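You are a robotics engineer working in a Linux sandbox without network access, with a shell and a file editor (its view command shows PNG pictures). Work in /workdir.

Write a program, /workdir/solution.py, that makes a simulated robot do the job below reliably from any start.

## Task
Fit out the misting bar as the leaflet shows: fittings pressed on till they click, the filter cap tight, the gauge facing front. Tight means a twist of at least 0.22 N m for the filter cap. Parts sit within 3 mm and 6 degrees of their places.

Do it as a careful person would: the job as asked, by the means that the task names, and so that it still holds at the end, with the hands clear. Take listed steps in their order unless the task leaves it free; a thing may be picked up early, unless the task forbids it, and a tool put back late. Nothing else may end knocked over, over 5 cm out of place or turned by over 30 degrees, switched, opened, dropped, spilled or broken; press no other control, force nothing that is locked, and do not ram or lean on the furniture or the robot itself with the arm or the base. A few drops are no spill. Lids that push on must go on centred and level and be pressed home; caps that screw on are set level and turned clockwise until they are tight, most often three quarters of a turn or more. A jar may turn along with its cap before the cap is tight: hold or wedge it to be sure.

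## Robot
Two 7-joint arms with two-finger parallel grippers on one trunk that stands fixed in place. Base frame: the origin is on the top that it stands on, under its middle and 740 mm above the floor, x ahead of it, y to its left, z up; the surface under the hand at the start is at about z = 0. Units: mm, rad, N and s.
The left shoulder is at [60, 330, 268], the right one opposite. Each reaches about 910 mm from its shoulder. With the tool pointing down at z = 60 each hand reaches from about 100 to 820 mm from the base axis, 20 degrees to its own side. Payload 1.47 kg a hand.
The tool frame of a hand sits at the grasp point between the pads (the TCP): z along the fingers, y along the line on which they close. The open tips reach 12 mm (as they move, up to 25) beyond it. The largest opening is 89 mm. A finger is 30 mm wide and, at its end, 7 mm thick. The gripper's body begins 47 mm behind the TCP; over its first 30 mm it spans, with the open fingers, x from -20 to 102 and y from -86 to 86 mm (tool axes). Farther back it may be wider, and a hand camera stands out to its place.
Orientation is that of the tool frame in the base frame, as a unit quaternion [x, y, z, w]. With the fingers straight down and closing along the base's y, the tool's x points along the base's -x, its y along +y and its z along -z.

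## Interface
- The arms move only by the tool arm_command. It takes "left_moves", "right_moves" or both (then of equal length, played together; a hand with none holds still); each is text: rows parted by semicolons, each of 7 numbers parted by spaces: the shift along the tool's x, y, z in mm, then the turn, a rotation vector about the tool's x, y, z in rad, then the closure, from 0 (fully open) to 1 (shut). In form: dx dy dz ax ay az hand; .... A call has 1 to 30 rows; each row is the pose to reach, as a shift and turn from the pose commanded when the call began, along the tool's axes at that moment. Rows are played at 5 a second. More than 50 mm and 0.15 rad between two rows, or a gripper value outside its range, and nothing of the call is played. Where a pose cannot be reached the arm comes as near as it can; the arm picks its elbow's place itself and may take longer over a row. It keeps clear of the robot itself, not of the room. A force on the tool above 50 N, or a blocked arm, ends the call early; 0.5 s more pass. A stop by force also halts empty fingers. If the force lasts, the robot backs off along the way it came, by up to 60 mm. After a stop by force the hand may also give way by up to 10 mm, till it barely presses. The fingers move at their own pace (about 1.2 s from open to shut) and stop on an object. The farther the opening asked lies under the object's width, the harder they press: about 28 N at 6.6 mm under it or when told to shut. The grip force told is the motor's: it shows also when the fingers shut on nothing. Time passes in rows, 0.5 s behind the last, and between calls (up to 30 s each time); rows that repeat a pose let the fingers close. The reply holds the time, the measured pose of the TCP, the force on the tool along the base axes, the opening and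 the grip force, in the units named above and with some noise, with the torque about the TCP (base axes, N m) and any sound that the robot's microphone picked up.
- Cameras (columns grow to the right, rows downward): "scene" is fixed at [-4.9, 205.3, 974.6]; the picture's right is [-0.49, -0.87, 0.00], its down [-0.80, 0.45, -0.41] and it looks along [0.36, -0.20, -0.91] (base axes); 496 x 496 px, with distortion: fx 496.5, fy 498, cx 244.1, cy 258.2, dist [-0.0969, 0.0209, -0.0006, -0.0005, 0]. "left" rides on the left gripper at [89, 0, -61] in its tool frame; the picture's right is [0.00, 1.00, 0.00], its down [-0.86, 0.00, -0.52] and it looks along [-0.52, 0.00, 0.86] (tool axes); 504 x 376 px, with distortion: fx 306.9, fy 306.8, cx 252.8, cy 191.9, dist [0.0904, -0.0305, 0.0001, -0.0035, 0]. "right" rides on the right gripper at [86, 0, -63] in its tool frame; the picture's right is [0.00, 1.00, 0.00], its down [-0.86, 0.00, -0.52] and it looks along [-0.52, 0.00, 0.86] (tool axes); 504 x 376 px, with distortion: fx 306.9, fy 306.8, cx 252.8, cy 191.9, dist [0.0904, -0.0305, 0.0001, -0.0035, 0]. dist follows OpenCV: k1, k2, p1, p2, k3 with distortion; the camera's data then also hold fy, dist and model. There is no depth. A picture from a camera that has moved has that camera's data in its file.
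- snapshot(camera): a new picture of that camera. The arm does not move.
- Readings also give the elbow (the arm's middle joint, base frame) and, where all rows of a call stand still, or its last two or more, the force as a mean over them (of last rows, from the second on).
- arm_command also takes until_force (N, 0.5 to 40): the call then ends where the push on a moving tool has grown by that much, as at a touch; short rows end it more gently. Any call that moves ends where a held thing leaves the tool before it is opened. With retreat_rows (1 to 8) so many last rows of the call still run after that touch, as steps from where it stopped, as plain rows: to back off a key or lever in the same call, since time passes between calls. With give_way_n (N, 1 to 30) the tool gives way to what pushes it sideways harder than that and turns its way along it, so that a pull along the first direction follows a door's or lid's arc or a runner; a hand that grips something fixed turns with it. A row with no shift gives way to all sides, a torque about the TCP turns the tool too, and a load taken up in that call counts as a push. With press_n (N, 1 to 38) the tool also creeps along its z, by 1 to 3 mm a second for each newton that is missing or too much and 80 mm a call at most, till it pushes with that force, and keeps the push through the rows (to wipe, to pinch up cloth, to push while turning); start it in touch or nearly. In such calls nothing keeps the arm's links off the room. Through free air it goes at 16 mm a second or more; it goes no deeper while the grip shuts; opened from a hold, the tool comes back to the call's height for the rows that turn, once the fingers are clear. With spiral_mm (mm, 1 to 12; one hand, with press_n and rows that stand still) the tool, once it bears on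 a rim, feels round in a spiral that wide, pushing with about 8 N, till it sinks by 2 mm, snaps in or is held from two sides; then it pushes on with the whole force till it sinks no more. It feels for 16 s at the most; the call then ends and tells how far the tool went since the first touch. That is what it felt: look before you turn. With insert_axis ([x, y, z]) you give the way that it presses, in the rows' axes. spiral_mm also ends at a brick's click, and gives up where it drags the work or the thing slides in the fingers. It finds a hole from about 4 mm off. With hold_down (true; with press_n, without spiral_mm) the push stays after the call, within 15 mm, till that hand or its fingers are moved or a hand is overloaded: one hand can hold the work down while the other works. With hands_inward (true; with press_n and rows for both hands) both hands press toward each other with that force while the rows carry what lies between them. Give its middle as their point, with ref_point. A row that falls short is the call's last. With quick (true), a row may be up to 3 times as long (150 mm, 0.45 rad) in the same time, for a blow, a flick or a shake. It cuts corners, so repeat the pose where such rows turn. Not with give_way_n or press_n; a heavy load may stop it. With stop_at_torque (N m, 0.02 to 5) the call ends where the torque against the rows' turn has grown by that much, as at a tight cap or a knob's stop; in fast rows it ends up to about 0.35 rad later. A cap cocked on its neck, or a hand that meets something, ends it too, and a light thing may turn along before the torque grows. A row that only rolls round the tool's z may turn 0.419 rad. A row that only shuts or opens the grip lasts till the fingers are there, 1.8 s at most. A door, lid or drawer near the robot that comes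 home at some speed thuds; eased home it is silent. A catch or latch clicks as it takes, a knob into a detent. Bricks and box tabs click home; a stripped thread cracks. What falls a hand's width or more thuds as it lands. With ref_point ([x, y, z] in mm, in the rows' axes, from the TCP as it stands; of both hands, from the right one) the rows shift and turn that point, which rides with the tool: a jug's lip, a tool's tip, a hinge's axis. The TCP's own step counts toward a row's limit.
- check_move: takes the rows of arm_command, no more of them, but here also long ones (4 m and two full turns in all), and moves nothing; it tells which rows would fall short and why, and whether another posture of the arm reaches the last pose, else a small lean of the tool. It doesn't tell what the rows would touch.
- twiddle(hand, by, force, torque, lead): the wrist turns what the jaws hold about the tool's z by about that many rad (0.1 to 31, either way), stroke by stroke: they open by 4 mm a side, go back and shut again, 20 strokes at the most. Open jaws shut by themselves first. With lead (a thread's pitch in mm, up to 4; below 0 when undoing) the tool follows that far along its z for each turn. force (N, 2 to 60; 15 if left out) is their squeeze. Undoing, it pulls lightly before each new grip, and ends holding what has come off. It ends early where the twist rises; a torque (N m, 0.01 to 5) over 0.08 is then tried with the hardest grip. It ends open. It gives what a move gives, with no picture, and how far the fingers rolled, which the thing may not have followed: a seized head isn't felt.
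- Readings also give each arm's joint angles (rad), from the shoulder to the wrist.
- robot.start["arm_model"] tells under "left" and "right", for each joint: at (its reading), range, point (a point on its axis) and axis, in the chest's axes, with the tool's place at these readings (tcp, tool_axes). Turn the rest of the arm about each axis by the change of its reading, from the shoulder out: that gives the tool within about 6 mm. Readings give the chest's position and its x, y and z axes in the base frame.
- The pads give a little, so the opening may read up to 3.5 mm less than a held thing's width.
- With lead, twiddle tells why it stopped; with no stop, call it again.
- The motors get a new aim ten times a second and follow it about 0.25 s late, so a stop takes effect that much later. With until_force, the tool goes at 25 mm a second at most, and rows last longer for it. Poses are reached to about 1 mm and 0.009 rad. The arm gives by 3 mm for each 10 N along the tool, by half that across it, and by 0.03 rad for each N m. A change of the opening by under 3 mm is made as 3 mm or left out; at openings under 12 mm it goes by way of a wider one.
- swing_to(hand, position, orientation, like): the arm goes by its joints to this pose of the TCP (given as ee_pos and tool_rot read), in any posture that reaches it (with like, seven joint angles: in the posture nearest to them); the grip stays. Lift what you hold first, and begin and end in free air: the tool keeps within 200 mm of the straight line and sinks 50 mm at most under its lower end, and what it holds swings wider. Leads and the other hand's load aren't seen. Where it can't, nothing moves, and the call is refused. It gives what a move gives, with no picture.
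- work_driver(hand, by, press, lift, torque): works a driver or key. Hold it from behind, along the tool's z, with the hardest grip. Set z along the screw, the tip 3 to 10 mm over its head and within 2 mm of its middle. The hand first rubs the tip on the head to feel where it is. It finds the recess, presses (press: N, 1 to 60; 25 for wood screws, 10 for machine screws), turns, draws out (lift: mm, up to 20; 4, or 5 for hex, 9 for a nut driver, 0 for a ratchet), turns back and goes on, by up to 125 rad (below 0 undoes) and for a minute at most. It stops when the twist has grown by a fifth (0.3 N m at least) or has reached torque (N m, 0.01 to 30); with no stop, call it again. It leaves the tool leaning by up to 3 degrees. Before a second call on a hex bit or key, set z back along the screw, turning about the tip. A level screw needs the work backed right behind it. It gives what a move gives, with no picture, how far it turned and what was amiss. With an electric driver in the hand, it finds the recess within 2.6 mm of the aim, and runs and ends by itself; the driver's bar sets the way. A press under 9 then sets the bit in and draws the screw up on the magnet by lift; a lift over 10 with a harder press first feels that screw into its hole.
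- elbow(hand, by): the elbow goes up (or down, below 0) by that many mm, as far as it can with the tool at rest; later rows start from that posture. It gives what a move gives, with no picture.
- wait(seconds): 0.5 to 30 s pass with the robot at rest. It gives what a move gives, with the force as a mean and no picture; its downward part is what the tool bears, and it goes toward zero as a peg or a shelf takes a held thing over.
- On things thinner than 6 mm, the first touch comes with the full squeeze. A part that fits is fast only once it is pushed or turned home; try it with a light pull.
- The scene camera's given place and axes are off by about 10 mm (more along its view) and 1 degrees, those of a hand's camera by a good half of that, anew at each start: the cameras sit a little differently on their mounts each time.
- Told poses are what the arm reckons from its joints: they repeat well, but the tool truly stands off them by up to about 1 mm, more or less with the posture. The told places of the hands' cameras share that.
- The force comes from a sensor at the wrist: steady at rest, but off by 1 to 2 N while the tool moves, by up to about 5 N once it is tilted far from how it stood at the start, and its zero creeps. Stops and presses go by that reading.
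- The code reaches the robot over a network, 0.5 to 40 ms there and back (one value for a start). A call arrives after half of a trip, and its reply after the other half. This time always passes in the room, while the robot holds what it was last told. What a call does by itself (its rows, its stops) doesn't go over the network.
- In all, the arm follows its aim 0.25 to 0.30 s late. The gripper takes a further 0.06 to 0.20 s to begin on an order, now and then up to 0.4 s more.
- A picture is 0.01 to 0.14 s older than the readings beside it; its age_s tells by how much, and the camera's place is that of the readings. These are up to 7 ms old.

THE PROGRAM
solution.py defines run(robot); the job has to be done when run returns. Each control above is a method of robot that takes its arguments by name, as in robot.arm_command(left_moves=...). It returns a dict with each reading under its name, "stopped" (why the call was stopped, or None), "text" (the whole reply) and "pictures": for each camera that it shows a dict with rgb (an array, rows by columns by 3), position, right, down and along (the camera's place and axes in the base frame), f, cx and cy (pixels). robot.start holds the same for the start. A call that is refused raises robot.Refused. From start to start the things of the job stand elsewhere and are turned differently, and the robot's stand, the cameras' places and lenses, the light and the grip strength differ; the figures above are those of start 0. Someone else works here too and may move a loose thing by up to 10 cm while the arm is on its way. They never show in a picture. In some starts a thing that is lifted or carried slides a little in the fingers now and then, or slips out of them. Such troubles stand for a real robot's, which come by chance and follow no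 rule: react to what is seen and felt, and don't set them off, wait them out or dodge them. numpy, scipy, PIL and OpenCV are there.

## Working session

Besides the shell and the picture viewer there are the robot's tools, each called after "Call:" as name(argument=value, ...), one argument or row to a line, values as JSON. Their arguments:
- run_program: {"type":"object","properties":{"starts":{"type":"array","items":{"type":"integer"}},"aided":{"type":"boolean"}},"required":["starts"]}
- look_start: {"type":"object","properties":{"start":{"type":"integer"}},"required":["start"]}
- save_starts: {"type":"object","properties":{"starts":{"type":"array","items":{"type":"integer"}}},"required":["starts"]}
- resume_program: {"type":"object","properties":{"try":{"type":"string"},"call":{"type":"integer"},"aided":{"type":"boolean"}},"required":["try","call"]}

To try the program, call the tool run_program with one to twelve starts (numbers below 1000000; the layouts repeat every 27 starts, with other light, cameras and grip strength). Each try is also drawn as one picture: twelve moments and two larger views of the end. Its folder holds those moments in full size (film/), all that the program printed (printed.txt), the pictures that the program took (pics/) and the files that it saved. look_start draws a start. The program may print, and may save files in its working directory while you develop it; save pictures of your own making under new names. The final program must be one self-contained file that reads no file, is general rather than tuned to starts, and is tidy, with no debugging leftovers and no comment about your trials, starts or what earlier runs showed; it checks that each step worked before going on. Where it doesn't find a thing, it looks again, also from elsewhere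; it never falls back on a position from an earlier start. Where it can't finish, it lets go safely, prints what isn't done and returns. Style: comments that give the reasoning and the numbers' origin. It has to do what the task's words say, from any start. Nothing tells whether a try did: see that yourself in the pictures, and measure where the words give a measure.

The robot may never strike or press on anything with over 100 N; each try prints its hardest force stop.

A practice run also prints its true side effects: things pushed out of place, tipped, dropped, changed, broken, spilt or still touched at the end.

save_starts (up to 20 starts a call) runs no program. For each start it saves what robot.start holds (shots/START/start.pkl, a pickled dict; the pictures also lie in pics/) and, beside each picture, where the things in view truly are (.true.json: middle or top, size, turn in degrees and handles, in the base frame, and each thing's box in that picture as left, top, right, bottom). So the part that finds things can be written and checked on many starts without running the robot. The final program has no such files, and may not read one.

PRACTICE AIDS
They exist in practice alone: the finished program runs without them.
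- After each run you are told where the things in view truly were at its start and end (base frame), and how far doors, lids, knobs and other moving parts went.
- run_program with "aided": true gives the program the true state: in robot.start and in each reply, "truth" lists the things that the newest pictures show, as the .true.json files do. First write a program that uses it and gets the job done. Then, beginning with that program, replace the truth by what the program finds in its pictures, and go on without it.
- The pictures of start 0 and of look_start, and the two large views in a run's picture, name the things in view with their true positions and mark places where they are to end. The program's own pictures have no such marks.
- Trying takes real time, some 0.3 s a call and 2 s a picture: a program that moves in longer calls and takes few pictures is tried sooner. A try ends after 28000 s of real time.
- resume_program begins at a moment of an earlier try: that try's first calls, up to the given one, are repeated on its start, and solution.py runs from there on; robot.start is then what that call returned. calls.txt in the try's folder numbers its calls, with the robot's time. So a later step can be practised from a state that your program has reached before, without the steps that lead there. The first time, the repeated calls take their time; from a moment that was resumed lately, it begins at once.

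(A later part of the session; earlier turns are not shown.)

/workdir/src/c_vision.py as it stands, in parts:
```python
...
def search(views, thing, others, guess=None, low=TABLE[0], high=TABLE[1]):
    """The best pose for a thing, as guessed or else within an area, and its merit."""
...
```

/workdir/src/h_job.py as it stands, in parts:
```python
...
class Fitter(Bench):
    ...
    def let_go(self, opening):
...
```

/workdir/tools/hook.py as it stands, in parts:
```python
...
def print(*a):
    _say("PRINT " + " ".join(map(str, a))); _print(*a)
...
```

```bash
cd /workdir && cat src/f_bench.py | sed -n 1,272p
```

```text
# --------------------------------------------------------------------------------------
# Knowing the table: the first survey, and keeping up with things that get moved.
# --------------------------------------------------------------------------------------

# Heights that the hands stay over while things are unaccounted for: the leaflet, the
# stand with its tallest riser and nozzle, and a riser in its rack.
OVER_LEAFLET, OVER_STAND, OVER_PARTS = 270.0, 210.0, 145.0
# How far a thing at rest may be from where it was seen: if it was left alone, and if nudged.
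STAYED, NUDGED = np.array([2, 2, 1e-3, 1e-6, 1e-6, 0.5]), np.array([4, 4, 1e-3, 1e-6, 1e-6, 3])  # turns in mm at its far end
# The least merit of a real find. Steel scores low, and white has many look-alikes.
ENOUGH_MERIT = {"gauge": 0.3, "screen": 0.3, "stopper": 0.5, "leaflet": 0.33}


def believable(thing, score):
    return score > ENOUGH_MERIT.get(thing.name, 0.38)


class Bench:
    """The two hands and all that is known of the table. One hand works at a time."""

    def __init__(self, robot):
        self.robot, self.link = robot, Link(robot)
        self.hands = [Hand(side, self.link) for side in ("left", "right")]
        self.hand = self.hands[1]  # the one at work
        self.stand, self.boards, self.leaflet, self.parts = make_things()
        self.clutter, self.floor = [], OVER_LEAFLET
        self.steady = set()  # things that were doubted at a glance and then found where they were

    def things(self, *but):
        everything = (self.stand, self.leaflet, *self.boards, *self.clutter, *self.parts)
        return [thing for thing in everything if thing.pose is not None and thing not in but]

    def other(self, hand):
        return self.hands[hand is self.hands[0]]

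    def space(self, hand, *but, parked=True):
        """What a hand has to keep clear of, with the other arm at rest or else where it is."""
        other = self.other(hand)
        joints = other.rest_posture() if parked else other.joints
        return Space(self.things(*but), floor=self.floor, arm=other.as_obstacle(joints))

    def park(self, hand):
        """Takes an arm to its rest; where there is no way, it first goes back the way it came."""
        while np.abs(hand.rest_posture() - hand.joints).max() > 0.2:
            space = self.space(hand, parked=False)
            if not (hand.travel(hand.rest_posture(), space) or hand.step_back(space)):
                raise Setback(f"the {hand.side} arm finds no way to its rest")
        hand.trail.clear()

    def go(self, hand, joints):
        """Makes a hand the one at work and takes it to a posture; returns whether it got there."""
        self.park(self.other(hand))
        self.hand = hand
        return hand.travel(joints, self.space(hand))

    def snap(self, hand):
        return View(self.robot.snapshot(camera=hand.side)["pictures"][hand.side], hand, self.hand)

    def look(self, hand, target, distance, count=1, dislike=lambda sights: 0):
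        """Up to `count` pictures of a point from above and from different sides, from farther off if need be."""
        views, target = [], np.asarray(target, float)

        def rating(sights):
            alike = [np.maximum(0.7 - angle(sights, target - view.eye), 0) for view in views]
            slant = angle(sights, -UP)
            return np.where(slant < 53 * DEG, 1.5 * slant ** 2 + dislike(sights) + 5 * np.max(alike, 0, initial=0), np.inf)

        for _ in range(count):
            postures = (joints for farther in (1, 1.2, 1.45)
                        for joints in hand.viewpoints(LOOKING_DOWN, target, [distance * farther], self.space(hand), rating))
            if any(self.go(hand, joints) for joints in postures):
                views.append(self.snap(hand))
        return views

    def side_views(self, earlier):
        """Postures in which the idle hand sees the working hand's load well: from low down and
        from a new side, past that hand and the stand, and not against the leaflet's drawings."""
        hand, watcher = self.hand, self.other(self.hand)
        points = carry(hand.pose @ hand.grasp, hand.part.inside[::3, :3])
        target = (points.mean(0) + (hand.pose @ hand.grasp)[:3, 3]) / 2
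        gripper = Shape([block("none", corners[0], corners[-1]) for corners in np.sort(hand_corners(hand.gap), axis=1)])

        def meets(shape, frame, eye, reach=1):
            return struck(shape, carry(inverse(frame), eye), carry(inverse(frame), points), reach)

        def rating(sights):
            slant = angle(sights, -UP)
            cost = np.where((slant > 40 * DEG) & (slant < 76 * DEG), ((slant - 63 * DEG) / (20 * DEG)) ** 2, np.inf)
            for k in np.flatnonzero(np.isfinite(cost)):
                eye = target - 250 * sights[k]
                cost[k] += 5 * np.mean(meets(gripper, hand.pose, eye) | meets(self.stand.shape, self.stand.pose, eye))
                cost[k] += np.mean(meets(self.leaflet.shape, self.leaflet.pose, eye, 4))
            for view in earlier:
                alike = sights @ unit(target - view.eye)
                cost += np.where(alike < 0.97, (2 if view.hand is hand else 4) * alike ** 4, np.inf)
            return cost

        return watcher.viewpoints(LOOKING_ACROSS, target, [225, 290, 370], self.space(watcher, parked=False), rating)

    def watch(self, earlier):
        """One more picture of the load, by the idle hand; None if that gets nowhere."""
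        watcher = self.other(self.hand)
        for _ in range(2):  # from its rest it may get to a side that it can't get to directly
            if any(watcher.travel(joints, self.space(watcher, parked=False)) for joints in self.side_views(earlier)):
                return self.snap(watcher)
            self.park(watcher)

    def look_with_either(self, target, distance, count=1, **options):
        """The same by the hand at work, unless it cannot, or is empty and the other much nearer."""
        far = [length(hand.chain.shoulder - target) - 200 * (hand is self.hand) - 1000 * bool(hand.part) for hand in self.hands]
        for k in np.argsort(far):
            views = self.look(self.hands[k], target, distance, count, **options)
            if views:
                return views
        return []

    def spot(self, views, thing, place=None, radius=190):
        """Searches the pictures for a thing, near a place or all over; returns whether it is found."""
        area = () if place is None else (np.maximum(place[:2] - radius, (80, -800)), place[:2] + radius)
        guess, thing.pose = thing.pose, None
        self.restack()
        frame, score = search(views, thing, self.things(), guess, *area) if views else (None, 0)
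        if believable(thing, score):
            thing.pose = frame
            self.restack()
        return thing.pose is not None

    def restack(self):
        """What is mounted goes with the stand."""
        for part in self.parts:
            if part.mounted is not None:
                part.pose = None if self.stand.pose is None else self.stand.pose @ part.mounted

    def find(self, thing):
        """Looks for a thing where it should be, then round that place, then over the whole table."""
        close = 320 if thing.flat else 230
        if thing.pose is not None:
            thing.whereabouts = thing.middle
            views = self.look_with_either(thing.middle, close, 3)
            frame, score = settle(views, thing, thing.pose, self.things(thing))
            if believable(thing, score) and apart(thing, frame, thing.pose) < 8:
                thing.pose = frame
            else:
                self.spot(views, thing, thing.whereabouts, 60)
        self.restack()
        floor = self.floor
        places = [thing.whereabouts] * (thing.whereabouts is not None) + [np.array([300., y, 0]) for y in (150, -150, 420, -420)]
        try:
            for place in places:
                if thing.pose is None:
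                    self.floor = max(floor, OVER_STAND if thing.flat else OVER_PARTS)
                    # The aim is a little different each time, so that a second search sees more.
                    views = self.look_with_either((place + RANDOM.uniform(-25, 25, 3)) * [1, 1, 0], RANDOM.uniform(330, 380), 3)
                    self.follow_boards(views, thing)
                    if self.spot(views, thing, place, 230):
                        self.floor, place = floor, thing.middle
                        self.spot(self.look_with_either(place, close, 3) + views, thing, place, 190 if thing.flat else 60)
        finally:
            self.floor = floor
        if thing.pose is None:
            raise Lost(f"the {thing.name} is nowhere to be seen")

    def follow_boards(self, views, sought):
        """A part that has left its place may have taken its board along."""
        for board in self.boards * (not sought.flat):
            before, (share, shown) = board.pose, agreement(views, board.shape, board.pose)
            if shown > 1.2 and share < 0.35 and not self.spot(views, board, board.middle, 200):
                board.pose = before

    def catch_up(self, things):
        """Looks for things that may have left their places, the large ones first. A part that
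        is lost holds up only its own step."""
        for thing in sorted(things, key=lambda thing: not thing.flat):
            before = thing.pose
            if thing.flat and before is not None:
                thing.whereabouts, thing.pose = thing.middle, None
            try:
                self.find(thing)
                if before is not None and apart(thing, thing.pose, before) < 4:
                    self.steady.add(thing)
            except Lost:
                if thing.flat:
                    raise

    def still_there(self, view, thing, trust):
        """Fits a thing anew where it was last seen, and takes over that share of the change.
        False if the picture shows that place without it."""
        others, reach = self.things(thing), length(thing.shape.corners - thing.shape.middle).max()
        fits = []
        for spread in (STAYED, NUDGED):
            frame = fit([view], thing.shape, thing.pose, spread / [1, 1, 1, 1, 1, reach], others)
            fits.append((frame, *agreement([view], thing.shape, frame, others)))
        frame, share, shown = fits[int(fits[1][1] > fits[0][1] + 0.1)]
        if share > MATCHED and (thing.flat or apart(thing, frame, thing.pose) < 5):
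            thing.pose = blend(thing.pose, frame, trust)
            self.restack()
            return True
        return shown < 0.5 or thing in self.steady

    def check_surroundings(self, place, focus):
        """One picture from where the hand is, to see that the things near a place are still there.
        For the part in focus it counts a little less than the many pictures before it."""
        view = self.snap(self.hand)
        loose = [part for part in self.parts if part.pose is not None and part.mounted is None]
        near = [thing for thing in [self.stand, *loose] if length(thing.middle - place) < (260 if thing.flat else 130)]
        moved = [thing for thing in near if not self.still_there(view, thing, (thing is focus) * (1 if thing.flat else 0.3))]
        if moved:
            raise Moved(moved)
        return view

    def sightings(self, views):
        """The poses that single pictures give the stand, best first. Till the cameras are
        calibrated, pictures from different sides disagree too much to be used together."""
        found = sorted(((view, *sight_stand(view, self.stand)) for view in views), key=lambda f: -f[2])
        return [(view, frame) for view, frame, score in found if score > 0.4]

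    def locate_stand(self, views):
        for y in (0, 250, -250, None):
            for _, frame in self.sightings(views):
                self.stand.pose = levelled(frame)
                return
            views = [] if y is None else self.look_with_either((300, y, 0), 460, 2)
        raise Lost("the stand is nowhere to be seen")

    def adjust_camera(self, hand):
        """Calibrates a hand's camera on the stand; returns the pictures."""
        for _ in range(3):
            sightings = self.sightings(self.look(hand, self.stand.middle, 290, 5))
            views = [view for view, _ in sightings]
            if len(views) >= 3:
                reconcile(hand, sightings, self.stand)
                calibrate(hand, views, [self.stand])
                if all(agreement([view], self.stand.shape, self.stand.pose)[0] > 0.3 for view in views):
                    return views
            hand.correction = pose()
            self.locate_stand(views[-1:])
        raise Lost(f"the {hand.side} camera's pictures of the stand don't agree")

    def survey(self):
        """Finds the large things from high up, then each camera's true place, then the parts."""
        for hand in self.hands:
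            hand.rise(350 - hand.pose[2, 3])
        views = [view for hand in self.hands[::-1] for y in (480, 250, 0) for view in self.look(hand, (360, y * hand.outward, 0), 480)]
        self.locate_stand(views)
        if not self.spot(views, self.leaflet, np.array([560, self.stand.pose[1, 3]]), 300):
            self.leaflet.whereabouts = self.stand.middle + 280 * X
            self.find(self.leaflet)
        for hand, board in zip(self.hands, self.boards):
            if not self.spot(views, board, self.stand.middle + 330 * hand.outward * Y, 200):
                self.find(board)
        self.boards.sort(key=lambda board: -board.middle[1])  # they look alike, and a wide search finds either
        self.clutter, self.floor = [find_clutter(views, self.things())], OVER_PARTS
        for hand, board in zip(self.hands, self.boards):
            own = self.adjust_camera(hand) + self.look(hand, board.middle, 380, 4)
            choose_rack(own[-4:], board)
            calibrate(hand, own, [self.stand, board])
            hand.calibrated = True
            views += own
        self.clutter, middle = [], self.leaflet.middle[:2]
        self.leaflet.pose, _ = search(views, self.leaflet, self.things(), self.leaflet.pose, middle - 200, middle + 200)
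        self.clutter = [find_clutter(views, self.things())]
        for part in self.parts:
            self.spot(views, part)
        self.floor = 0.0
        # The tilt of a part that an edge props up takes a closer look.
        self.catch_up([part for part in self.parts if part.pose is None or not self.at_rest(part)])

    def at_rest(self, part):
        resting = laid_down(part, part.pose, Space(self.things(part)))
        return resting is not None and apart(part, resting, part.pose) < 0.5
```

```bash
cd /workdir && cat tools/hook.py; ls runs | tail -40; for d in runs/042_* runs/044_*; do echo "== $d"; grep -v '^\[' $d/printed.txt | head -8 | cut -c1-160; done
```

```text
# ======== development tracing (not part of the final program)
import pickle as _pickle, time as _time, traceback as _tb
_LOG, _DEPTH, _OUT, _T = [], [0], open("trace.txt", "w"), [0.0]
_NAMES = {'cap': 'filter cap', 'tap': 'tap grip', 'coupling': 'hose coupling', 'gauge': 'pressure gauge', 'screen': 'filter screen', 'stopper': 'end stopper', 'stand': 'misting bar stand', 'leaflet': 'leaflet'}
for _c in ('red', 'green', 'yellow'):
    _NAMES[_c + ' riser'] = _c + ' riser pipe'; _NAMES[_c + ' nozzle'] = _c + ' mist nozzle'
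_TRUTH, _BENCH = {}, []
def _v(a, n=1): return "[" + " ".join(f"{x:.{n}f}" for x in np.ravel(a)) + "]"
def _say(s):
    _OUT.write(f"{len(_LOG):4d} t{_T[0]:6.1f} c{_time.process_time():5.0f} " + "  " * _DEPTH[0] + s + "\n"); _OUT.flush()
def _short(a):
    if isinstance(a, Thing): return a.name
    if isinstance(a, Hand): return a.side
    if isinstance(a, Way):
        t = a.frame @ a.hold.tool
        return f"<{a.hand.side[0]} c{a.cost:.1f} phi{angle(a.hold.tool[:3,2],-UP)/DEG:.0f} lean{angle(t[:3,2],-UP)/DEG:.0f}{'u' if t[2,0]>0 else 'd'} w{a.hold.width:.0f} o{a.opening:.0f} h{a.hold.cost:.1f} q{_v(a.joints)}>"
    if isinstance(a, (bool, np.bool_, str)) or a is None: return str(a)
    if isinstance(a, (int, float)): return f"{a:.2f}"
    if isinstance(a, np.ndarray) and a.shape == (4, 4): return "@" + _v(a[:3, 3])
    if isinstance(a, np.ndarray) and a.size <= 7: return _v(a)
    if isinstance(a, (list, tuple)) and len(a) < 13: return "(" + ",".join(map(_short, a)) + ")"
    return "."
def _err(thing, frame):
    t = _TRUTH.get(_NAMES.get(thing.name))
    if frame is None or t is None: return ""
    if thing.name == 'stand': return f" err{_v(frame[:2,3]-t['centre'][:2])} yaw{(heading(frame[:3,0])/DEG-t['yaw']+180)%360-180:.1f}"
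    if thing.flat: return ""
    return f" err{_v(carry(frame,thing.shape.middle)-t['centre'])} tilt {angle(frame[:3,2],UP)/DEG:.1f}/{t.get('tilt')}"
def _state(b):
    h = b.hand
    return dict(corr={x.side: x.correction.copy() for x in b.hands}, held=h.part and (h.part.name, h.grasp.copy(), tuple(h.hold)), hand=h.side, floor=b.floor,
                casts={x.side: np.median(x.casts, 0) if x.casts else None for x in b.hands}, opening={x.side: x.opening for x in b.hands},
                poses={t.name: None if t.pose is None else t.pose.copy() for t in (b.stand, b.leaflet, *b.parts)}, done=dict(_DONE),
                mounted={t.name: None if t.mounted is None else t.mounted.copy() for t in b.parts},
                boards=[(None if t.pose is None else t.pose.copy(), t.shape.slabs[1][2][1] * 2) for t in b.boards])
def _keep(f):
    def fit_out(self, part):
        _STATES[part.name] = dict(_state(self), call=len(_LOG), clutter=self.clutter[0].shape.balls, mount={x.side: x.mount for x in self.hands})
        _pickle.dump(_STATES, open("states.pkl", "wb"))
        r = f(self, part)
        if r: _DONE[part.name] = part.mounted.copy()
        return r
    return fit_out
_STATES, _DONE = {}, {}
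Fitter.fit_out = _keep(Fitter.fit_out)
_init = Fitter.__init__
def _init2(self, robot):
    _init(self, robot); _BENCH[:] = [self]
Fitter.__init__ = _init2
class Spy:
    def __init__(s, robot): s._r, s.start, s.Refused = robot, robot.start, robot.Refused
    def __getattr__(s, name):
        f = getattr(s._r, name)
        def call(**k):
            try: r = f(**k)
            except s.Refused as e:
                _LOG.append((name, k, str(e))); _say(f"!! {name} refused: {e}"); raise
            _LOG.append((name, k, {**r, 'pictures': {c: {n: v for n, v in p.items() if n != 'rgb'} for c, p in (r.get('pictures') or {}).items()}}))
            _T[0] = r.get('t', _T[0])
            if name == 'snapshot':
                if _BENCH: _LOG[-1][2]['state'] = _state(_BENCH[0])
                tr = r.get('truth') or []
                for t in (tr.get('things', []) if isinstance(tr, dict) else tr): _TRUTH[t['name']] = t
                _say(f". snapshot #{sum(l[0]=='snapshot' for l in _LOG)} {k['camera']}")
            elif name != 'check_move':
                h = k.get('hand') or ('left' if 'left_moves' in k else 'right')
                rows = k.get(h + '_moves', '').split(';')
                opt = {n: v for n, v in k.items() if n not in ('left_moves', 'right_moves', 'hand', 'position', 'orientation', 'like', 'insert_axis')}
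                _say(f". {name[:5]} {h[0]} n{len(rows)} {opt or ''} p{_v(r[h+'_ee_pos'])} f{_v(r[h+'_contact_force'])} tz{r[h+'_wrist_torque'][2]:.2f} g{r[h+'_finger_gap']:.1f}"
                     + (f" q{_v(r[h+'_joint angles'])}" if name == 'swing_to' else "") + (f" STOP {r['stopped']}" if r.get('stopped') else "") + (f" HEARD {r['heard']}" if r.get('heard') else ""))
            return r
        return call
def _trace(cls, names):
    for name in names.split():
        if not hasattr(cls, name): continue
        def wrap(f, name=name):
            def g(self, *a, **k):
                _say(f"{name}({', '.join(map(_short, a))})"); _DEPTH[0] += 1
                try: r = f(self, *a, **k)
                except Exception as e:
                    _DEPTH[0] -= 1; _say(f"{name} XX {type(e).__name__}: {e}"); raise
                _DEPTH[0] -= 1
                extra = ""
                if name == 'find': a = (0, a[0])
                if name in ('spot', 'still_there', 'find'): extra = _err(a[1], a[1].pose) + (" at" + _v(a[1].middle, 0) if a[1].pose is not None else "")
                if name == 'sight_load': extra = _err(self.hand.part, self.hand.pose @ self.hand.grasp) if self.hand.part else ''
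                if r is not None or extra: _say(f"{name} -> {_short(r)}{extra}")
                return r
            return g
        setattr(cls, name, wrap(getattr(cls, name)))
_trace(Fitter, "survey adjust_camera spot find still_there take sight_load start_thread in_seat bring_over let_go lay_down insert lay_out mount touch_top press grip_to_turn come_over screw_on read_dial face_front recover seated fit_out inspect set_down free_hand catch_up")
def _watch(name, show):
    f = globals()[name]
    def g(*a):
        r = f(*a); _say(f"{name}: {show(a, r)}"); return r
    globals()[name] = g
_watch('locate_load', lambda a, r: f"views {len(a[0])} score {r[1]:.2f} foot{_v(r[0][:3,3]-a[2][:3,3])} tilt {angle(r[0][:3,2],a[2][:3,2])/DEG:.1f} each{_v([agreement([v],a[1].shape,r[0])[0] for v in a[0]],2)} doubt {doubt(a[0],a[1].shape,r[0]):.2f}")
_print = print
def print(*a):
    _say("PRINT " + " ".join(map(str, a))); _print(*a)
_run = run
def run(robot):
    try: _run(Spy(robot))
    except BaseException:
        _say(_tb.format_exc()); raise
    finally:
        _pickle.dump(({**robot.start, 'pictures': {c: {n: v for n, v in p.items() if n != 'rgb'} for c, p in robot.start['pictures'].items()}}, _LOG), open("log.pkl", "wb"))
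040_start238
040_start247
040_start265
040_start278
040_start291
040_start298
040_start44
040_start47
041_start22
041_start238
041_start265
041_start41
041_start49
041_start53
042_start1000
042_start1001
042_start1002
042_start1003
042_start1004
042_start1005
042_start1006
042_start1007
042_start1008
042_start1009
042_start1010
042_start1011
043_start1002
043_start1005
044_start1012
044_start1013
044_start1014
044_start1015
044_start1016
044_start1017
044_start1018
044_start1019
044_start1020
044_start1022
044_start1029
044_start1032
== runs/042_start1000
The misting bar is fitted out.
== runs/042_start1001
The misting bar is fitted out.
== runs/042_start1002
coupling: the fingers did not close on the coupling as planned
coupling: the coupling can't be got hold of
coupling: the coupling can't be got hold of
coupling: the coupling can't be got hold of
coupling: the coupling can't be got hold of
coupling: the coupling can't be got hold of
coupling: the coupling can't be got hold of
coupling: the coupling can't be got hold of
== runs/042_start1003
green nozzle: the green nozzle slipped out
tap: no longer in place: tap
The misting bar is fitted out.
== runs/042_start1004
green nozzle: no longer in place: coupling
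The misting bar is fitted out.
== runs/042_start1005
red nozzle: the red nozzle slipped out
stopper: the stopper slipped out
screen: no longer in place: screen
cap: no longer in place: gauge
tap: the tap can't be got hold of
tap: the tap can't be got hold of
tap: the tap can't be got hold of
tap: the tap can't be got hold of
== runs/042_start1006
The misting bar is fitted out.
== runs/042_start1007
The misting bar is fitted out.
== runs/042_start1008
stopper: the stopper slipped out
cap: no longer in place: cap
The misting bar is fitted out.
== runs/042_start1009
yellow nozzle: no longer in place: yellow nozzle
The misting bar is fitted out.
== runs/042_start1010
green nozzle: no longer in place: red nozzle
tap: the tap can't be put down there
The misting bar is fitted out.
== runs/042_start1011
stopper: no longer in place: coupling
The misting bar is fitted out.
== runs/044_start1012
yellow riser: the yellow riser slipped out
red riser: the red riser slipped out
coupling: the coupling slipped out
The misting bar is fitted out.
== runs/044_start1013
The misting bar is fitted out.
== runs/044_start1014
green nozzle: no longer in place: tap, coupling
The misting bar is fitted out.
== runs/044_start1015
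The misting bar is fitted out.
== runs/044_start1016
The misting bar is fitted out.
== runs/044_start1017
The misting bar is fitted out.
== runs/044_start1018
red riser: no longer in place: green nozzle
The misting bar is fitted out.
== runs/044_start1019
tap: the fingers did not close on the tap as planned
The misting bar is fitted out.
== runs/044_start1020
stopper: the stopper slipped out
The misting bar is fitted out.
== runs/044_start1022
red riser: the red riser slipped out
stopper: the stopper slipped out
stopper: the fingers don't get down to the stopper
coupling: the left hand's swing was stopped: stopped (left hand): the held thing left the tool; the commanded pose is now the measured one
coupling: the coupling slipped out
coupling: no longer in place: tap
coupling: something is in the left hand's way
coupling: the coupling slipped out
== runs/044_start1029
red nozzle: the fingers did not close on the red nozzle as planned
stopper: no longer in place: stopper
coupling: the coupling slipped out
tap: the tap slipped out
The misting bar is fitted out.
== runs/044_start1032
cap: no free way for the right hand
cap: no longer in place: gauge
coupling: the coupling slipped out
The misting bar is fitted out.
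```

```bash
cd /workdir && cat > /tmp/slipstat.py <<'E'
import re,glob,collections
st=collections.defaultdict(lambda:[0,0,0.0])
rows=[]
for f in sorted(glob.glob('runs/0[34]*/trace.txt')+glob.glob('data/states/*/trace.txt')):
    run=f.split('/')[-2]
    if int(run[:3])<34 or any(r==run for r in rows): continue
    rows.append(run)
    cur=None
    for l in open(f):
        m=re.search(r't\s*([\d.]+) c\s*\d+\s+take\(([a-z ]+), <(\w) c[\d.]+ phi(\d+) lean(\d+)(\w) w(\d+) o\d+ h([\d.]+)',l)
        t=re.search(r't\s*([\d.]+) c',l)
        if m:
            cur=[m.group(2).split()[-1],int(m.group(7)),float(m.group(1)),m.group(4),m.group(5),m.group(8)]
            st[tuple(cur[:2])][0]+=1
        elif cur and ('let_go(' in l):
            st[tuple(cur[:2])][2]+=float(t.group(1))-cur[2]; cur=None
        elif cur and 'XX Slipped' in l:
            st[tuple(cur[:2])][1]+=1; st[tuple(cur[:2])][2]+=float(t.group(1))-cur[2]
            print(run,cur,'after %.0f s'%(float(t.group(1))-cur[2]), l.split()[-7:-5]); cur=None
print(len(rows))
for k,v in sorted(st.items()): print(k,v[0],v[1],'%.0f s'%(v[2]/v[0]))
E
python3 /tmp/slipstat.py | cut -c1-130
```

```text
044_start1012 ['riser', 13, 287.4, '30', '30', '1.0'] after 30 s ['XX', 'Slipped:']
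044_start1012 ['riser', 11, 530.8, '90', '8', '2.1'] after 46 s ['XX', 'Slipped:']
044_start1012 ['coupling', 26, 1479.6, '60', '31', '1.7'] after 31 s ['take', 'XX']
044_start1020 ['stopper', 37, 700.2, '90', '10', '1.8'] after 66 s ['bring_over', 'XX']
044_start1022 ['riser', 21, 342.5, '45', '48', '2.9'] after 61 s ['XX', 'Slipped:']
044_start1022 ['stopper', 15, 856.2, '0', '0', '1.7'] after 34 s ['take', 'XX']
044_start1022 ['coupling', 54, 1455.5, '90', '37', '1.5'] after 52 s ['free_hand', 'XX']
044_start1022 ['coupling', 54, 1573.0, '90', '37', '1.6'] after 61 s ['free_hand', 'XX']
044_start1029 ['coupling', 54, 1308.6, '90', '45', '2.0'] after 40 s ['take', 'XX']
044_start1029 ['tap', 34, 1465.4, '0', '2', '1.9'] after 19 s ['take', 'XX']
044_start1032 ['coupling', 26, 1398.7, '45', '45', '1.8'] after 18 s ['take', 'XX']
034_start25 ['nozzle', 18, 496.2, '30', '42', '2.7'] after 33 s ['XX', 'Slipped:']
034_start41 ['coupling', 54, 1268.8, '90', '53', '1.5'] after 42 s ['free_hand', 'XX']
034_start48 ['gauge', 11, 1346.7, '105', '8', '1.9'] after 33 s ['take', 'XX']
040_start265 ['gauge', 20, 1583.0, '15', '15', '1.9'] after 41 s ['take', 'XX']
040_start298 ['cap', 48, 1024.9, '15', '15', '1.4'] after 26 s ['free_hand', 'XX']
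040_start44 ['nozzle', 18, 679.7, '37', '54', '2.7'] after 19 s ['XX', 'Slipped:']
040_start44 ['coupling', 54, 1245.4, '90', '38', '1.5'] after 46 s ['free_hand', 'XX']
041_start41 ['nozzle', 18, 524.4, '60', '32', '2.0'] after 24 s ['XX', 'Slipped:']
37
('cap', 48) 38 1 62 s
('coupling', 26) 37 2 66 s
('coupling', 54) 16 5 56 s
('gauge', 11) 3 1 43 s
('gauge', 20) 22 1 73 s
('gauge', 42) 21 0 61 s
('nozzle', 17) 3 0 67 s
('nozzle', 18) 116 3 62 s
('nozzle', 32) 21 0 42 s
('riser', 11) 3 1 51 s
('riser', 12) 1 0 93 s
('riser', 13) 109 1 64 s
('riser', 17) 4 0 63 s
('riser', 21) 3 1 65 s
('screen', 24) 38 0 62 s
('stopper', 11) 14 0 57 s
('stopper', 12) 2 0 36 s
('stopper', 15) 34 1 74 s
('stopper', 16) 10 0 70 s
('stopper', 21) 2 0 64 s
('stopper', 37) 2 1 70 s
('tap', 34) 45 1 59 s
```

```bash
cd /workdir && grep -n "coupling" src/b_kit.py; for r in 034_start41 040_start44 044_start1029 044_start1022; do f=runs/$r/trace.txt; [ -f $f ] || f=data/states/$r/trace.txt; echo "== $r"; awk '/take\(coupling/{p=1} p{print} /Slipped/{if(p){exit}}' $f | grep -E "take\(|\. (arm_c|swing)|XX" | sed -E 's/ q\[[^]]*\]//; s/ c +[0-9]+ +/ /' | cut -c1-150 | tail -14; done
```

```text
256:              Part("coupling", turned(COUPLING), "brass", 24, (17,)),
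== 034_start41
 648 t1285.4 . swing l n1  p[-185.6 444.1 343.2] f[0.3 -1.0 -0.8] tz0.07 g0.0
 649 t1289.1 . swing r n1  p[365.9 -576.0 370.3] f[2.6 -1.1 0.6] tz0.13 g0.0
 650 t1290.9 . swing r n1  p[552.7 -132.0 317.1] f[2.6 -1.3 1.4] tz0.13 g0.0
 651 t1292.8 . swing r n1  p[189.5 306.1 235.1] f[1.2 -1.9 1.9] tz-0.19 g0.0
 652 t1294.6 . arm_c r n1  p[190.0 305.7 235.1] f[1.0 -1.8 1.5] tz-0.17 g59.5
 654 t1302.4 . arm_c r n7 {'until_force': 6.0} p[191.5 304.9 74.0] f[1.0 -1.7 1.8] tz-0.16 g59.5
 656 t1303.7 . arm_c r n1 {'until_force': 6.0} p[191.4 305.9 59.3] f[0.9 -1.9 2.0] tz-0.19 g59.5
 657 t1306.4 . arm_c r n11 {'until_force': 4} p[177.5 309.0 28.9] f[0.6 -1.8 1.6] tz-0.19 g59.5
 658 t1308.3 . arm_c r n1  p[177.9 309.0 28.7] f[0.7 -1.9 1.8] tz-0.20 g53.9
 659 t1310.1 . arm_c r n5  p[191.0 306.1 58.1] f[1.1 -1.7 1.3] tz-0.17 g25.9 STOP stopped in row 5 (right hand): the held thing left the tool; the com
 659 t1310.1 take XX Setback: the right hand did not get there: stopped in row 5 (right hand): the held thing left the tool; the commanded pose is now
 659 t1310.1 mount XX Setback: the right hand did not get there: stopped in row 5 (right hand): the held thing left the tool; the commanded pose is no
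 660 t1310.9 . arm_c r n1  p[191.5 305.6 67.9] f[0.9 -1.6 1.6] tz-0.15 g0.0
 660 t1310.9 free_hand XX Slipped: the coupling slipped out
== 040_start44
 636 t1245.4 take(coupling, <l c3.6 phi90 lean38d w54 o67 h1.5>)
 637 t1274.8 . swing l n1  p[234.3 353.0 235.1] f[0.3 -0.4 -0.3] tz-0.03 g0.0
 638 t1276.7 . arm_c l n1  p[234.4 352.7 234.8] f[0.2 -0.4 -0.3] tz-0.02 g66.3
 640 t1283.4 . arm_c l n7 {'until_force': 6.0} p[233.8 352.2 82.8] f[0.1 -0.4 0.0] tz0.01 g66.3
 642 t1284.7 . arm_c l n1 {'until_force': 6.0} p[233.9 352.9 68.0] f[0.0 -0.3 0.0] tz0.01 g66.3
 643 t1287.2 . arm_c l n10 {'until_force': 4} p[233.8 352.5 38.1] f[0.1 -0.4 -0.1] tz-0.01 g66.3
 644 t1289.2 . arm_c l n1  p[233.8 352.6 38.1] f[0.0 -0.3 0.2] tz-0.01 g54.1
 645 t1290.6 . arm_c l n4  p[233.8 352.8 68.2] f[0.1 -0.6 -0.5] tz-0.01 g23.1 STOP stopped in row 4 (left hand): the held thing left the tool; the com
 645 t1290.6 take XX Setback: the left hand did not get there: stopped in row 4 (left hand): the held thing left the tool; the commanded pose is now t
 645 t1290.6 mount XX Setback: the left hand did not get there: stopped in row 4 (left hand): the held thing left the tool; the commanded pose is now 
 646 t1291.3 . arm_c l n1  p[233.4 352.8 77.9] f[0.3 -0.4 -0.6] tz-0.02 g0.0
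 646 t1291.3 free_hand XX Slipped: the coupling slipped out
== 044_start1029
 643 t1308.6 take(coupling, <r c4.2 phi90 lean45u w54 o60 h2.0>)
 644 t1330.3 . swing r n1  p[187.4 330.0 234.9] f[-0.2 0.7 1.4] tz0.07 g0.0
 645 t1332.1 . arm_c r n1  p[186.8 330.1 235.5] f[-0.3 0.4 1.4] tz0.03 g60.0
 647 t1339.1 . arm_c r n7 {'until_force': 6.0} p[187.0 329.0 74.3] f[-0.3 0.3 1.6] tz0.03 g60.0
 649 t1340.3 . arm_c r n1 {'until_force': 6.0} p[186.8 328.7 59.4] f[0.0 1.0 1.3] tz0.10 g60.0
 650 t1343.1 . arm_c r n11 {'until_force': 4} p[174.6 333.8 29.5] f[-0.4 0.7 1.4] tz0.06 g60.0
 651 t1344.8 . arm_c r n1  p[175.4 333.6 29.4] f[-0.4 0.6 1.4] tz0.07 g53.9
 652 t1346.3 . arm_c r n5  p[186.8 328.7 59.8] f[-0.4 0.4 0.7] tz0.02 g53.9
 653 t1348.2 . arm_c r n5  p[186.1 329.0 230.4] f[-0.7 0.7 1.4] tz0.04 g0.0 STOP stopped in row 5 (right hand): the held thing left the tool; the comm
 653 t1348.2 take XX Slipped: the coupling slipped out
== 044_start1022
 682 t1488.1 . swing l n1  p[251.8 352.3 234.5] f[-0.4 -0.5 -0.1] tz0.03 g0.0
 683 t1489.9 . arm_c l n1  p[252.2 353.1 234.7] f[-0.4 -0.3 -0.2] tz0.03 g66.3
 685 t1496.7 . arm_c l n7 {'until_force': 6.0} p[251.8 352.4 82.1] f[-0.3 -0.2 0.0] tz0.03 g66.3
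 687 t1498.0 . arm_c l n1 {'until_force': 6.0} p[251.3 352.7 66.6] f[-0.2 -0.2 0.2] tz0.02 g66.3
 688 t1500.5 . arm_c l n10 {'until_force': 4} p[251.8 353.0 37.2] f[-0.3 -0.1 0.0] tz0.04 g66.3
 689 t1502.5 . arm_c l n1  p[251.7 353.0 37.2] f[-0.4 -0.1 0.2] tz0.03 g54.1
 690 t1503.9 . arm_c l n4  p[251.8 353.1 67.5] f[-0.3 -0.3 -0.9] tz0.02 g54.1
 691 t1505.5 . arm_c l n5  p[251.2 353.1 238.3] f[-0.4 -0.1 -1.1] tz0.03 g54.1
 692 t1507.2 . swing l n1  p[263.4 376.9 233.6] f[-0.4 -0.9 0.2] tz-0.03 g21.6 STOP stopped (left hand): the held thing left the tool; the commanded p
 692 t1507.2 bring_over XX Setback: the left hand's swing was stopped: stopped (left hand): the held thing left the tool; the commanded pose is now th
 692 t1507.2 lay_down XX Setback: the left hand's swing was stopped: stopped (left hand): the held thing left the tool; the commanded pose is now the 
 692 t1507.2 mount XX Setback: the left hand's swing was stopped: stopped (left hand): the held thing left the tool; the commanded pose is now the mea
 693 t1508.0 . arm_c l n1  p[262.9 377.6 242.5] f[-0.5 -0.3 -0.1] tz0.02 g0.0
 693 t1508.0 free_hand XX Slipped: the coupling slipped out
```

```bash
cd /workdir && ls runs/044_start1022 runs/044_start1022/film | head -40; grep -n "TABLE\|table" src/*.py | cut -c1-170 | head -30
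```

```text
runs/044_start1022:
calls.txt
film
film.png
log.pkl
pics
printed.txt
solution.py
states.pkl
trace.txt

runs/044_start1022/film:
00_0s.png
01_51s.png
02_89s.png
03_186s.png
04_267s.png
05_441s.png
06_617s.png
07_936s.png
08_1121s.png
09_1382s.png
10_1636s.png
11_2001s.png
src/a_geometry.py:4:1. Survey. Both hand cameras look the table over and are calibrated on the stand. Each part is
src/a_geometry.py:135:    """The nearest pose that stands flat on the table."""
src/b_kit.py:8:COLOURS = ["red", "yellow", "green", "blue", "white", "brass", "metal", "steel", "black", "wood", "rack", "table", "none"]
src/b_kit.py:211:    `marks`: patches of some colour and width at some height over the table."""
src/b_kit.py:231:    """A loose part. It may lie, lean or stand, on the table, on a board or in a rack."""
src/c_vision.py:13:TABLE_TINT = np.array([-0.18, 0.16])  # the table's log ratios of red and blue to green, in white light
src/c_vision.py:19:    camera's colour cast from its first pictures, which look down on the table from high up."""
src/c_vision.py:22:    if len(casts) < 9:  # whatever the cast, the table is the bluest wide area in them
src/c_vision.py:23:        table = np.abs(v - u + 0.03 - np.percentile(v - u, 85)) < 0.12
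src/c_vision.py:24:        casts.append([np.median(u[table]), np.median(v[table])] - TABLE_TINT)
src/c_vision.py:43:        "table": ramp(v - u, 0.08, 0.2) * ramp(blueness, 0.27, 0.15),
src/c_vision.py:206:FLAT = np.array([15, 15, 1e-3, 1e-6, 1e-6, 0.1])  # and for a large thing that stands flat on the table
src/c_vision.py:256:TABLE = (80, -650), (640, 780)  # the corners of the area in which the job's things may be
src/c_vision.py:319:    found = [patches([view], (colour, 22, 50), *TABLE)[:8] for colour in RISERS]
src/c_vision.py:439:def search(views, thing, others, guess=None, low=TABLE[0], high=TABLE[1]):
src/c_vision.py:498:    """Whatever else is large and stands on the table, as balls: a block of 16 mm cells from
src/c_vision.py:499:    which every cell is carved away through which a picture shows the table. Over 200 mm from
src/c_vision.py:504:        member, shown = view.colour_at(COLOURS.index("table"), view.project(cells))
src/d_space.py:95:        """Distance from points to the table and the slabs."""
src/d_space.py:102:        """The height of the table, board, rack or plate under each point. Their outermost
src/d_space.py:122:        """Whether some obstacle stands on the table right under each point."""
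src/d_space.py:126:        """The room between the hand, at each tool pose, and the table and the slabs."""
src/f_bench.py:4:# Knowing the table: the first survey, and keeping up with things that get moved.
src/f_bench.py:21:    """The two hands and all that is known of the table. One hand works at a time."""
src/f_bench.py:137:        """Looks for a thing where it should be, then round that place, then over the whole table."""
src/g_plan.py:79:    lies nearly level sweeps low over the table and is a last resort."""
src/g_plan.py:129:    # What a hold costs at the least lets the search stop early; fingertips under the table rule it out.
src/h_job.py:173:        """Puts what is held down in one of these poses, on the table or in a rack."""
src/h_job.py:448:        hand leaning as when it took it, which is sure to keep the fingers off the table."""
```

```bash
cd /workdir && cat src/d_space.py | sed -n 1,140p
```

```text
# --------------------------------------------------------------------------------------
# Keeping clear. A light thing is pushed away without any force stop, so every pose and
# path is checked against a model of the hand and of everything that was seen.
# --------------------------------------------------------------------------------------

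WIDEST = 88.8
PAD_HALF, PAD_LENGTH = 15.0, 37.0


def tip_reach(gap):
    """How far the fingertips stand beyond the TCP: they swing on an arc (found by touch)."""
    return np.interp(gap, [0, 20, 40, 60, WIDEST], [25.2, 26.1, 25.2, 22.1, 13.1])


def fingertip(gap):
    """The middle of the inner edge of the fingertip on the tool's +y side."""
    gap = np.asarray(gap, float)
    return np.stack([0 * gap, gap / 2, tip_reach(gap)], -1)


# A finger's pad, its backing, its link and its knuckle, as (low, high) from that edge.
FINGER_BOXES = np.array([((-15.5, 0, -PAD_LENGTH), (15.5, 6.5, 0)), ((-8.5, 0, -41), (8.5, 13, -7)),
                         ((-15, 1, -53), (15, 32, -39)), ((-16, 1, -92), (16, 51, -51))])


def finger_corners(gap):
    """The corners of both fingers' boxes in the tool frame: (..., box, corner, 3)."""
    one = np.array([box_corners(*box) for box in FINGER_BOXES]) + fingertip(gap)[..., None, None, :]
    return np.concatenate([one, one * [1, -1, 1]], -3)


# Palm, body, the block at its back, camera, camera stalk and wrist, each 3 mm over size.
BODY_BOXES = np.array([((-25, -55, -78), (34, 55, -42)), ((-40, -55, -153), (40, 55, -72)),
                       ((-61, -18, -121), (-30, 18, -75)), ((69, -16, -100), (113, 16, -59)),
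                       ((33, -16, -128), (92, 16, -88)), ((-42, -53, -200), (42, 53, -150))], float)
BODY_CORNERS = np.vstack([box_corners(*box) for box in BODY_BOXES])
HAND_BALLS = np.array(rod((0, 0, -150), (0, 0, -90), 64) + rod((0, -62, -45), (0, 62, -45), 36) + rod((0, -35, 0), (0, 35, 0), 28)
                      + rod((50, 0, -105), (92, 0, -80), 30))  # the same more roughly, for the other arm
HAND_BOX = np.array([(-61, -96, -200), (113, 96, 27)], float)


def hand_corners(gap):
    return np.concatenate([finger_corners(gap), BODY_CORNERS.reshape(-1, 8, 3)])


WRIST = (0, 0, -247)  # where the last two joints' axes pass each other, in the tool frame

# The arms' own columns with the berth that the robot keeps round them (probed with check_move:
# it bulges above the foot), and the mast between them: its foot, the plate on that, and its rod.
COLUMNS = np.array([(60., 330, 0), (60, -330, 0)])
COLUMN_BALLS = np.array([(0, 0, 0, 65), (0, 0, 62, 86), *rod(125 * UP, 290 * UP, 73)])
ROBOT_BALLS = np.vstack([*moved_balls(pose(COLUMNS), COLUMN_BALLS), rod((0, 0, 0), (0, 0, 45), 50), rod((0, 13, 95), (63, 13, 95), 15),
                         rod((0, -13, 95), (63, -13, 95), 15), rod((0, 0, 100), (-150, 0, 700), 30)])
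NO_BALLS = np.zeros((0, 4))
HOVER = 70.0  # the way down to a thing that is planned for


def backed(tools, height):
    """The tool's pose that far up on its way to or from a thing. The way is straight up, but
    beside a column's foot it first slants outward, along the pads, to get round the bulge."""
    away = (tools[..., :3, 3] - COLUMNS[(tools[..., 1, 3] < 0).astype(int)]) * [1, 1, 0]
    slant = 0.45 * min(height, 30) * ((length(away) < 140) & (tools[..., 2, 3] < 45))
    across = tools[..., :3, 1]
    away = unit(away) - across * dot(unit(away), across)[..., None]
    return pose(away * slant[..., None]) @ raised(tools, height)


def room_between(sets, others):
    """The room between each set of balls (sets, balls, 4) and some other balls."""
    room = np.full(len(sets), np.inf)
    for k in range(sets.shape[1] if len(others) else 0):
        centres = sets[:, k, :3]
        square = dot(centres, centres)[:, None] - 2 * centres @ others[:, :3].T + dot(others[:, :3], others[:, :3])
        room = np.minimum(room, (np.sqrt(np.abs(square)) - others[:, 3]).min(-1) - sets[:, k, 3])
    return room


class Space:
    """The obstacles of the moment, in the base frame. The other arm gets 20 mm of padding,
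    without which the robot refuses to pass it."""

    def __init__(self, things, balls=ROBOT_BALLS, floor=0.0, arm=NO_BALLS):
        things = [t for t in things if t.pose is not None]
        self.things, self.fixed, self.floor, self.arm = things, balls, floor, arm
        self.balls = np.vstack([balls, arm + [0, 0, 0, 20]] + [moved_balls(t.pose, t.shape.balls) for t in things])
        self.slabs = [(inverse(t.pose @ frame), low, high) for t in things for frame, low, high in t.shape.slabs]

    def kinds(self):
        """The floor, the things and the robot, each as a space of its own."""
        return Space([], NO_BALLS, self.floor), Space(self.things, NO_BALLS, -np.inf), Space([], self.fixed, -np.inf, self.arm)

    def from_flats(self, points):
        """Distance from points to the table and the slabs."""
        room = points[..., 2] - self.floor
        for into, low, high in self.slabs:
            room = np.minimum(room, box_distance(carry(into, points), low, high))
        return room

    def ground(self, points):
        """The height of the table, board, rack or plate under each point. Their outermost
        3 mm don't count, or a part that lies against one would seem to lie on it."""
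        height = np.zeros(points.shape[:-1])
        for into, low, high in self.slabs:
            if into[2, 2] > 0.99 and high[2] <= RACK_TOP:
                flat = carry(into, points)[..., :2]
                height = np.maximum(height, high[2] * ((flat > low[:2] + 3) & (flat < high[:2] - 3)).all(-1))
        return height

    def from_balls(self, balls):
        return room_between(balls, self.balls)

    def round_balls(self, balls):
        """The room left round each set of balls."""
        return np.minimum((self.from_flats(balls[..., :3]) - balls[..., 3]).min(-1), self.from_balls(balls))

    def round_points(self, points):
        return self.round_balls(np.insert(points, 3, 0, axis=1)[:, None])

    def covered(self, points):
        """Whether some obstacle stands on the table right under each point."""
        return self.from_balls(np.insert(points * [1, 1, 0] + 8 * UP, 3, 0, axis=1)[:, None]) < -1

    def under_hand(self, tools, gap):
        """The room between the hand, at each tool pose, and the table and the slabs."""
        fingers = finger_corners(np.broadcast_to(gap, len(tools))).reshape(len(tools), 64, 3)
        return np.minimum(*(self.from_flats(carry(tools, corners)).min(-1) for corners in (fingers, BODY_CORNERS)))

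    def beside_hand(self, tools, gap, enough=30.0):
        """The room between the hand and the obstacles' balls, counted up to `enough`."""
        room, places = np.full(len(tools), float(enough)), tools[:, :3, 3]
        extent = places.min(0, initial=np.inf), places.max(0, initial=-np.inf)
        balls = self.balls[box_distance(self.balls[:, :3], *extent) - self.balls[:, 3] < 215 + enough]  # the hand's length
        points = carry(inverse(tools), balls[:, :3])
        tool, ball = np.nonzero(box_distance(points, *HAND_BOX) - balls[:, 3] < enough)
        points = points[tool, ball]
        points[:, 1] = np.abs(points[:, 1])
        from_tip = points - fingertip(np.broadcast_to(gap, len(tools))[tool])
        gaps = [box_distance(points, *box) for box in BODY_BOXES] + [box_distance(from_tip, *box) for box in FINGER_BOXES]
```

View /workdir/runs/044_start1022/film/11_2001s.png

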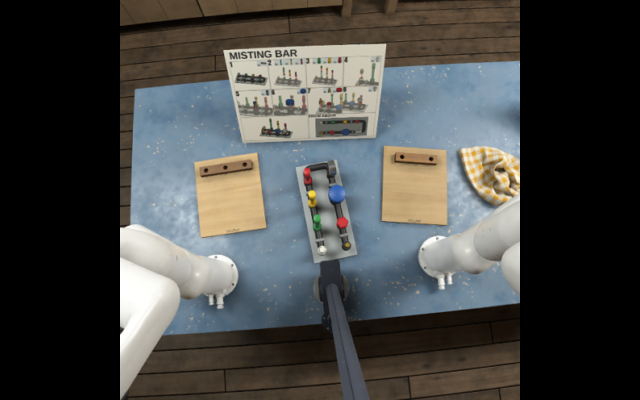

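```bash
cd /workdir && cat tools/state.py; ls runs/044_start1022/pics | head -5; grep -n "snapshot" runs/044_start1022/trace.txt | head -8
```

```text
"""exec this. R=Run(dir): R.bench(call) = Fitter in the state of the last snapshot at/before call; R.view(n) = snapshot number n."""
exec(open('/workdir/tools/replay.py').read())
class Run:
    def __init__(s,run):
        run=run if run.startswith('/') else max(glob.glob(f'/workdir/data/*/{run}')+glob.glob(f'/workdir/runs/{run}'),key=lambda d:len(glob.glob(d+'/pics/*')))
        s.dir=run; s.start,s.log=pickle.load(open(run+'/log.pkl','rb')); s.states=pickle.load(open(run+'/states.pkl','rb')) if os.path.exists(run+'/states.pkl') else {}
        fs=sorted((f for f in glob.glob(run+'/pics/*.png') if not os.path.basename(f).startswith('000_')),key=lambda f:int(os.path.basename(f).split('_')[0]))
        s.snaps=[i for i,l in enumerate(s.log) if l[0]=='snapshot']
        for i,f in zip(s.snaps,fs): s.log[i][2]['file']=f
        class RB:
            class Refused(Exception): pass
            start=s.start
        s.b=Fitter(RB())
        s.base=s.b.stand.shape; s.allparts=list(s.b.parts)
    def reading(s,call):
        for name,k,r in s.log[:call][::-1]:
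            if name not in('snapshot','check_move') and not isinstance(r,str): return r
        return s.start
    def bench(s,call=None,part=None,holds=False):
        b=s.b
        if part: st=s.states[part]; call=st['call']
        else: st=s.log[max(i for i in s.snaps if i<call)][2]['state']
        b.link.reply=s.reading(call); P={p.name:p for p in s.allparts}
        shape=s.base
        for n,m in st['done'].items(): shape=shape.joined(P[n].shape,m)
        b.stand.reshape(shape); b.parts=[p for p in s.allparts if p.name not in st['done']]
        for t in (b.stand,b.leaflet,*b.parts): t.pose=st['poses'][t.name]
        for p in b.parts:
            p.mounted=st['mounted'][p.name]
            if holds and not p.holds: p.holds=holds_on(p)
        for t,(f,l) in zip(b.boards,st['boards']): t.shape,t.pose=board_shape(l),f
        if s.states:
            c=Thing("clutter", Shape([drum("none", -2, -1, 1)], next(iter(s.states.values()))['clutter']), []); c.pose=pose(); b.clutter=[c]
        b.floor=st['floor']
        for h in b.hands:
            h.correction=st['corr'][h.side]; h.calibrated=True; h.casts=[st['casts'][h.side]]*50 if st['casts'][h.side] is not None else []; h.opening=st['opening'][h.side]; h.part=None; h.commanded=h.pose
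            if h.side==st['hand']:
                b.hand=h
                if st['held']: h.part,h.grasp,h.hold=P[st['held'][0]],st['held'][1],Hold(*st['held'][2])
        s.P=P
        return b
    def view(s,n):
        i=s.snaps[n-1]; b=s.bench(i+1); side=s.log[i][1]['camera']; h=b.hands[side=='right']
        v=View(with_rgb(s.log[i][2])['pictures'][side],h,b.hand); v.truth={t['name']:t for t in s.log[i][2].get('truth',[])}
        return v
000_left.json
000_left.png
000_right.json
000_right.png
000_scene.json
7:   6 t  15.4 c    5   . snapshot #1 right
9:   8 t  16.8 c    5   . snapshot #2 right
11:  10 t  18.9 c    5   . snapshot #3 right
15:  14 t  27.6 c    6   . snapshot #4 left
17:  16 t  29.1 c    6   . snapshot #5 left
19:  18 t  31.9 c    6   . snapshot #6 left
28:  20 t  38.2 c   10     . snapshot #7 left
30:  22 t  40.2 c   10     . snapshot #8 left
```

```bash
cd /workdir && cat > /tmp/slipstat2.py <<'E'
import re,glob,numpy as np
rows=[]
for f in sorted(glob.glob('runs/0[34]*/trace.txt')+glob.glob('data/*/*/trace.txt')):
    run=f.split('/')[-2]
    if run in rows: continue
    rows.append(run)
    p=None;drop=None;prev=None
    for l in open(f):
        m=re.search(r'\. (arm_c|swing) (\w) .*p\[([^\]]*)\]',l)
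        if m: prev,p=p,np.array(m.group(3).split(),float)
        m=re.search(r'XX Slipped: the (.*) slipped',l)
        if m and drop is None: drop=(m.group(1),p,prev); find=0
        elif drop:
            if re.search(r' find\(%s\)'%drop[0],l): find=1
            m=re.search(r'find -> None.* at\[([^\]]*)\]',l)
            if find and m:
                q=np.array(m.group(1).split(),float); print(run,drop[0],drop[1].round(),'->',q,'%.0f'%np.hypot(*(q-drop[1])[:2])); drop=None
            elif 'find XX' in l or 'in_seat -> True' in l: print(run,drop[0],drop[1].round(),l.split()[3:7]); drop=None
E
python3 /tmp/slipstat2.py | cut -c1-130
```

```text
032_start19 stopper [410.  89. 178.] -> [417. -20.  19.] 110
032_start22 gauge [ 375. -132.  131.] ['157', 'find', 'XX', 'Lost:']
032_start5 coupling [323. 303.  75.] -> [332. 303.  21.] 9
033_start19 coupling [276. 386. 228.] -> [307. 440.  13.] 62
034_start41 coupling [192. 306.  68.] -> [162. 314.  13.] 31
040_start265 gauge [ 374. -131.  116.] ['226', 'find', 'XX', 'Lost:']
044_start1022 red riser [296. 479. 234.] -> [282. 461.   9.] 23
044_start1022 stopper [394. 133. 259.] -> [443. 167.  10.] 59
044_start1022 coupling [263. 378. 242.] -> [260. 288.  24.] 90
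044_start1022 coupling [331. 476. 168.] ['495', 'find', 'XX', 'Lost:']
044_start1029 coupling [186. 329. 230.] -> [136. 233.  12.] 108
044_start1029 tap [217. 199.  68.] -> [225. 200.  16.] 8
044_start1032 coupling [353. 167.  64.] -> [349. 172.  12.] 6
044_start1012 yellow riser [287. -16. 264.] -> [ 193. -176.    9.] 186
044_start1012 red riser [212. 117. 239.] -> [89. 64.  9.] 134
044_start1012 coupling [257. 108. 192.] -> [269. 107.  12.] 12
044_start1020 stopper [ 389. -210.   96.] -> [ 392. -241.   10.] 31
031_start12 screen [ 229. -399.   63.] -> [ 220. -427.   11.] 30
031_start13 tap [365.  85.  72.] -> [367.  75.   8.] 10
032_start7 red nozzle [318.  88. 165.] -> [143. 230.   8.] 225
034_start25 yellow nozzle [438. 299. 218.] -> [497. 374.   9.] 96
034_start48 gauge [ 426. -485.   74.] -> [ 443. -453.   14.] 36
040_start298 cap [ 296. -158.  264.] -> [ 306. -186.   21.] 30
040_start44 red nozzle [284. 245. 243.] -> [300. 270.  17.] 29
040_start44 coupling [233. 353.  78.] -> [233. 351.  22.] 2
041_start41 yellow nozzle [320. 118. 232.] -> [288. 137.   9.] 38
```

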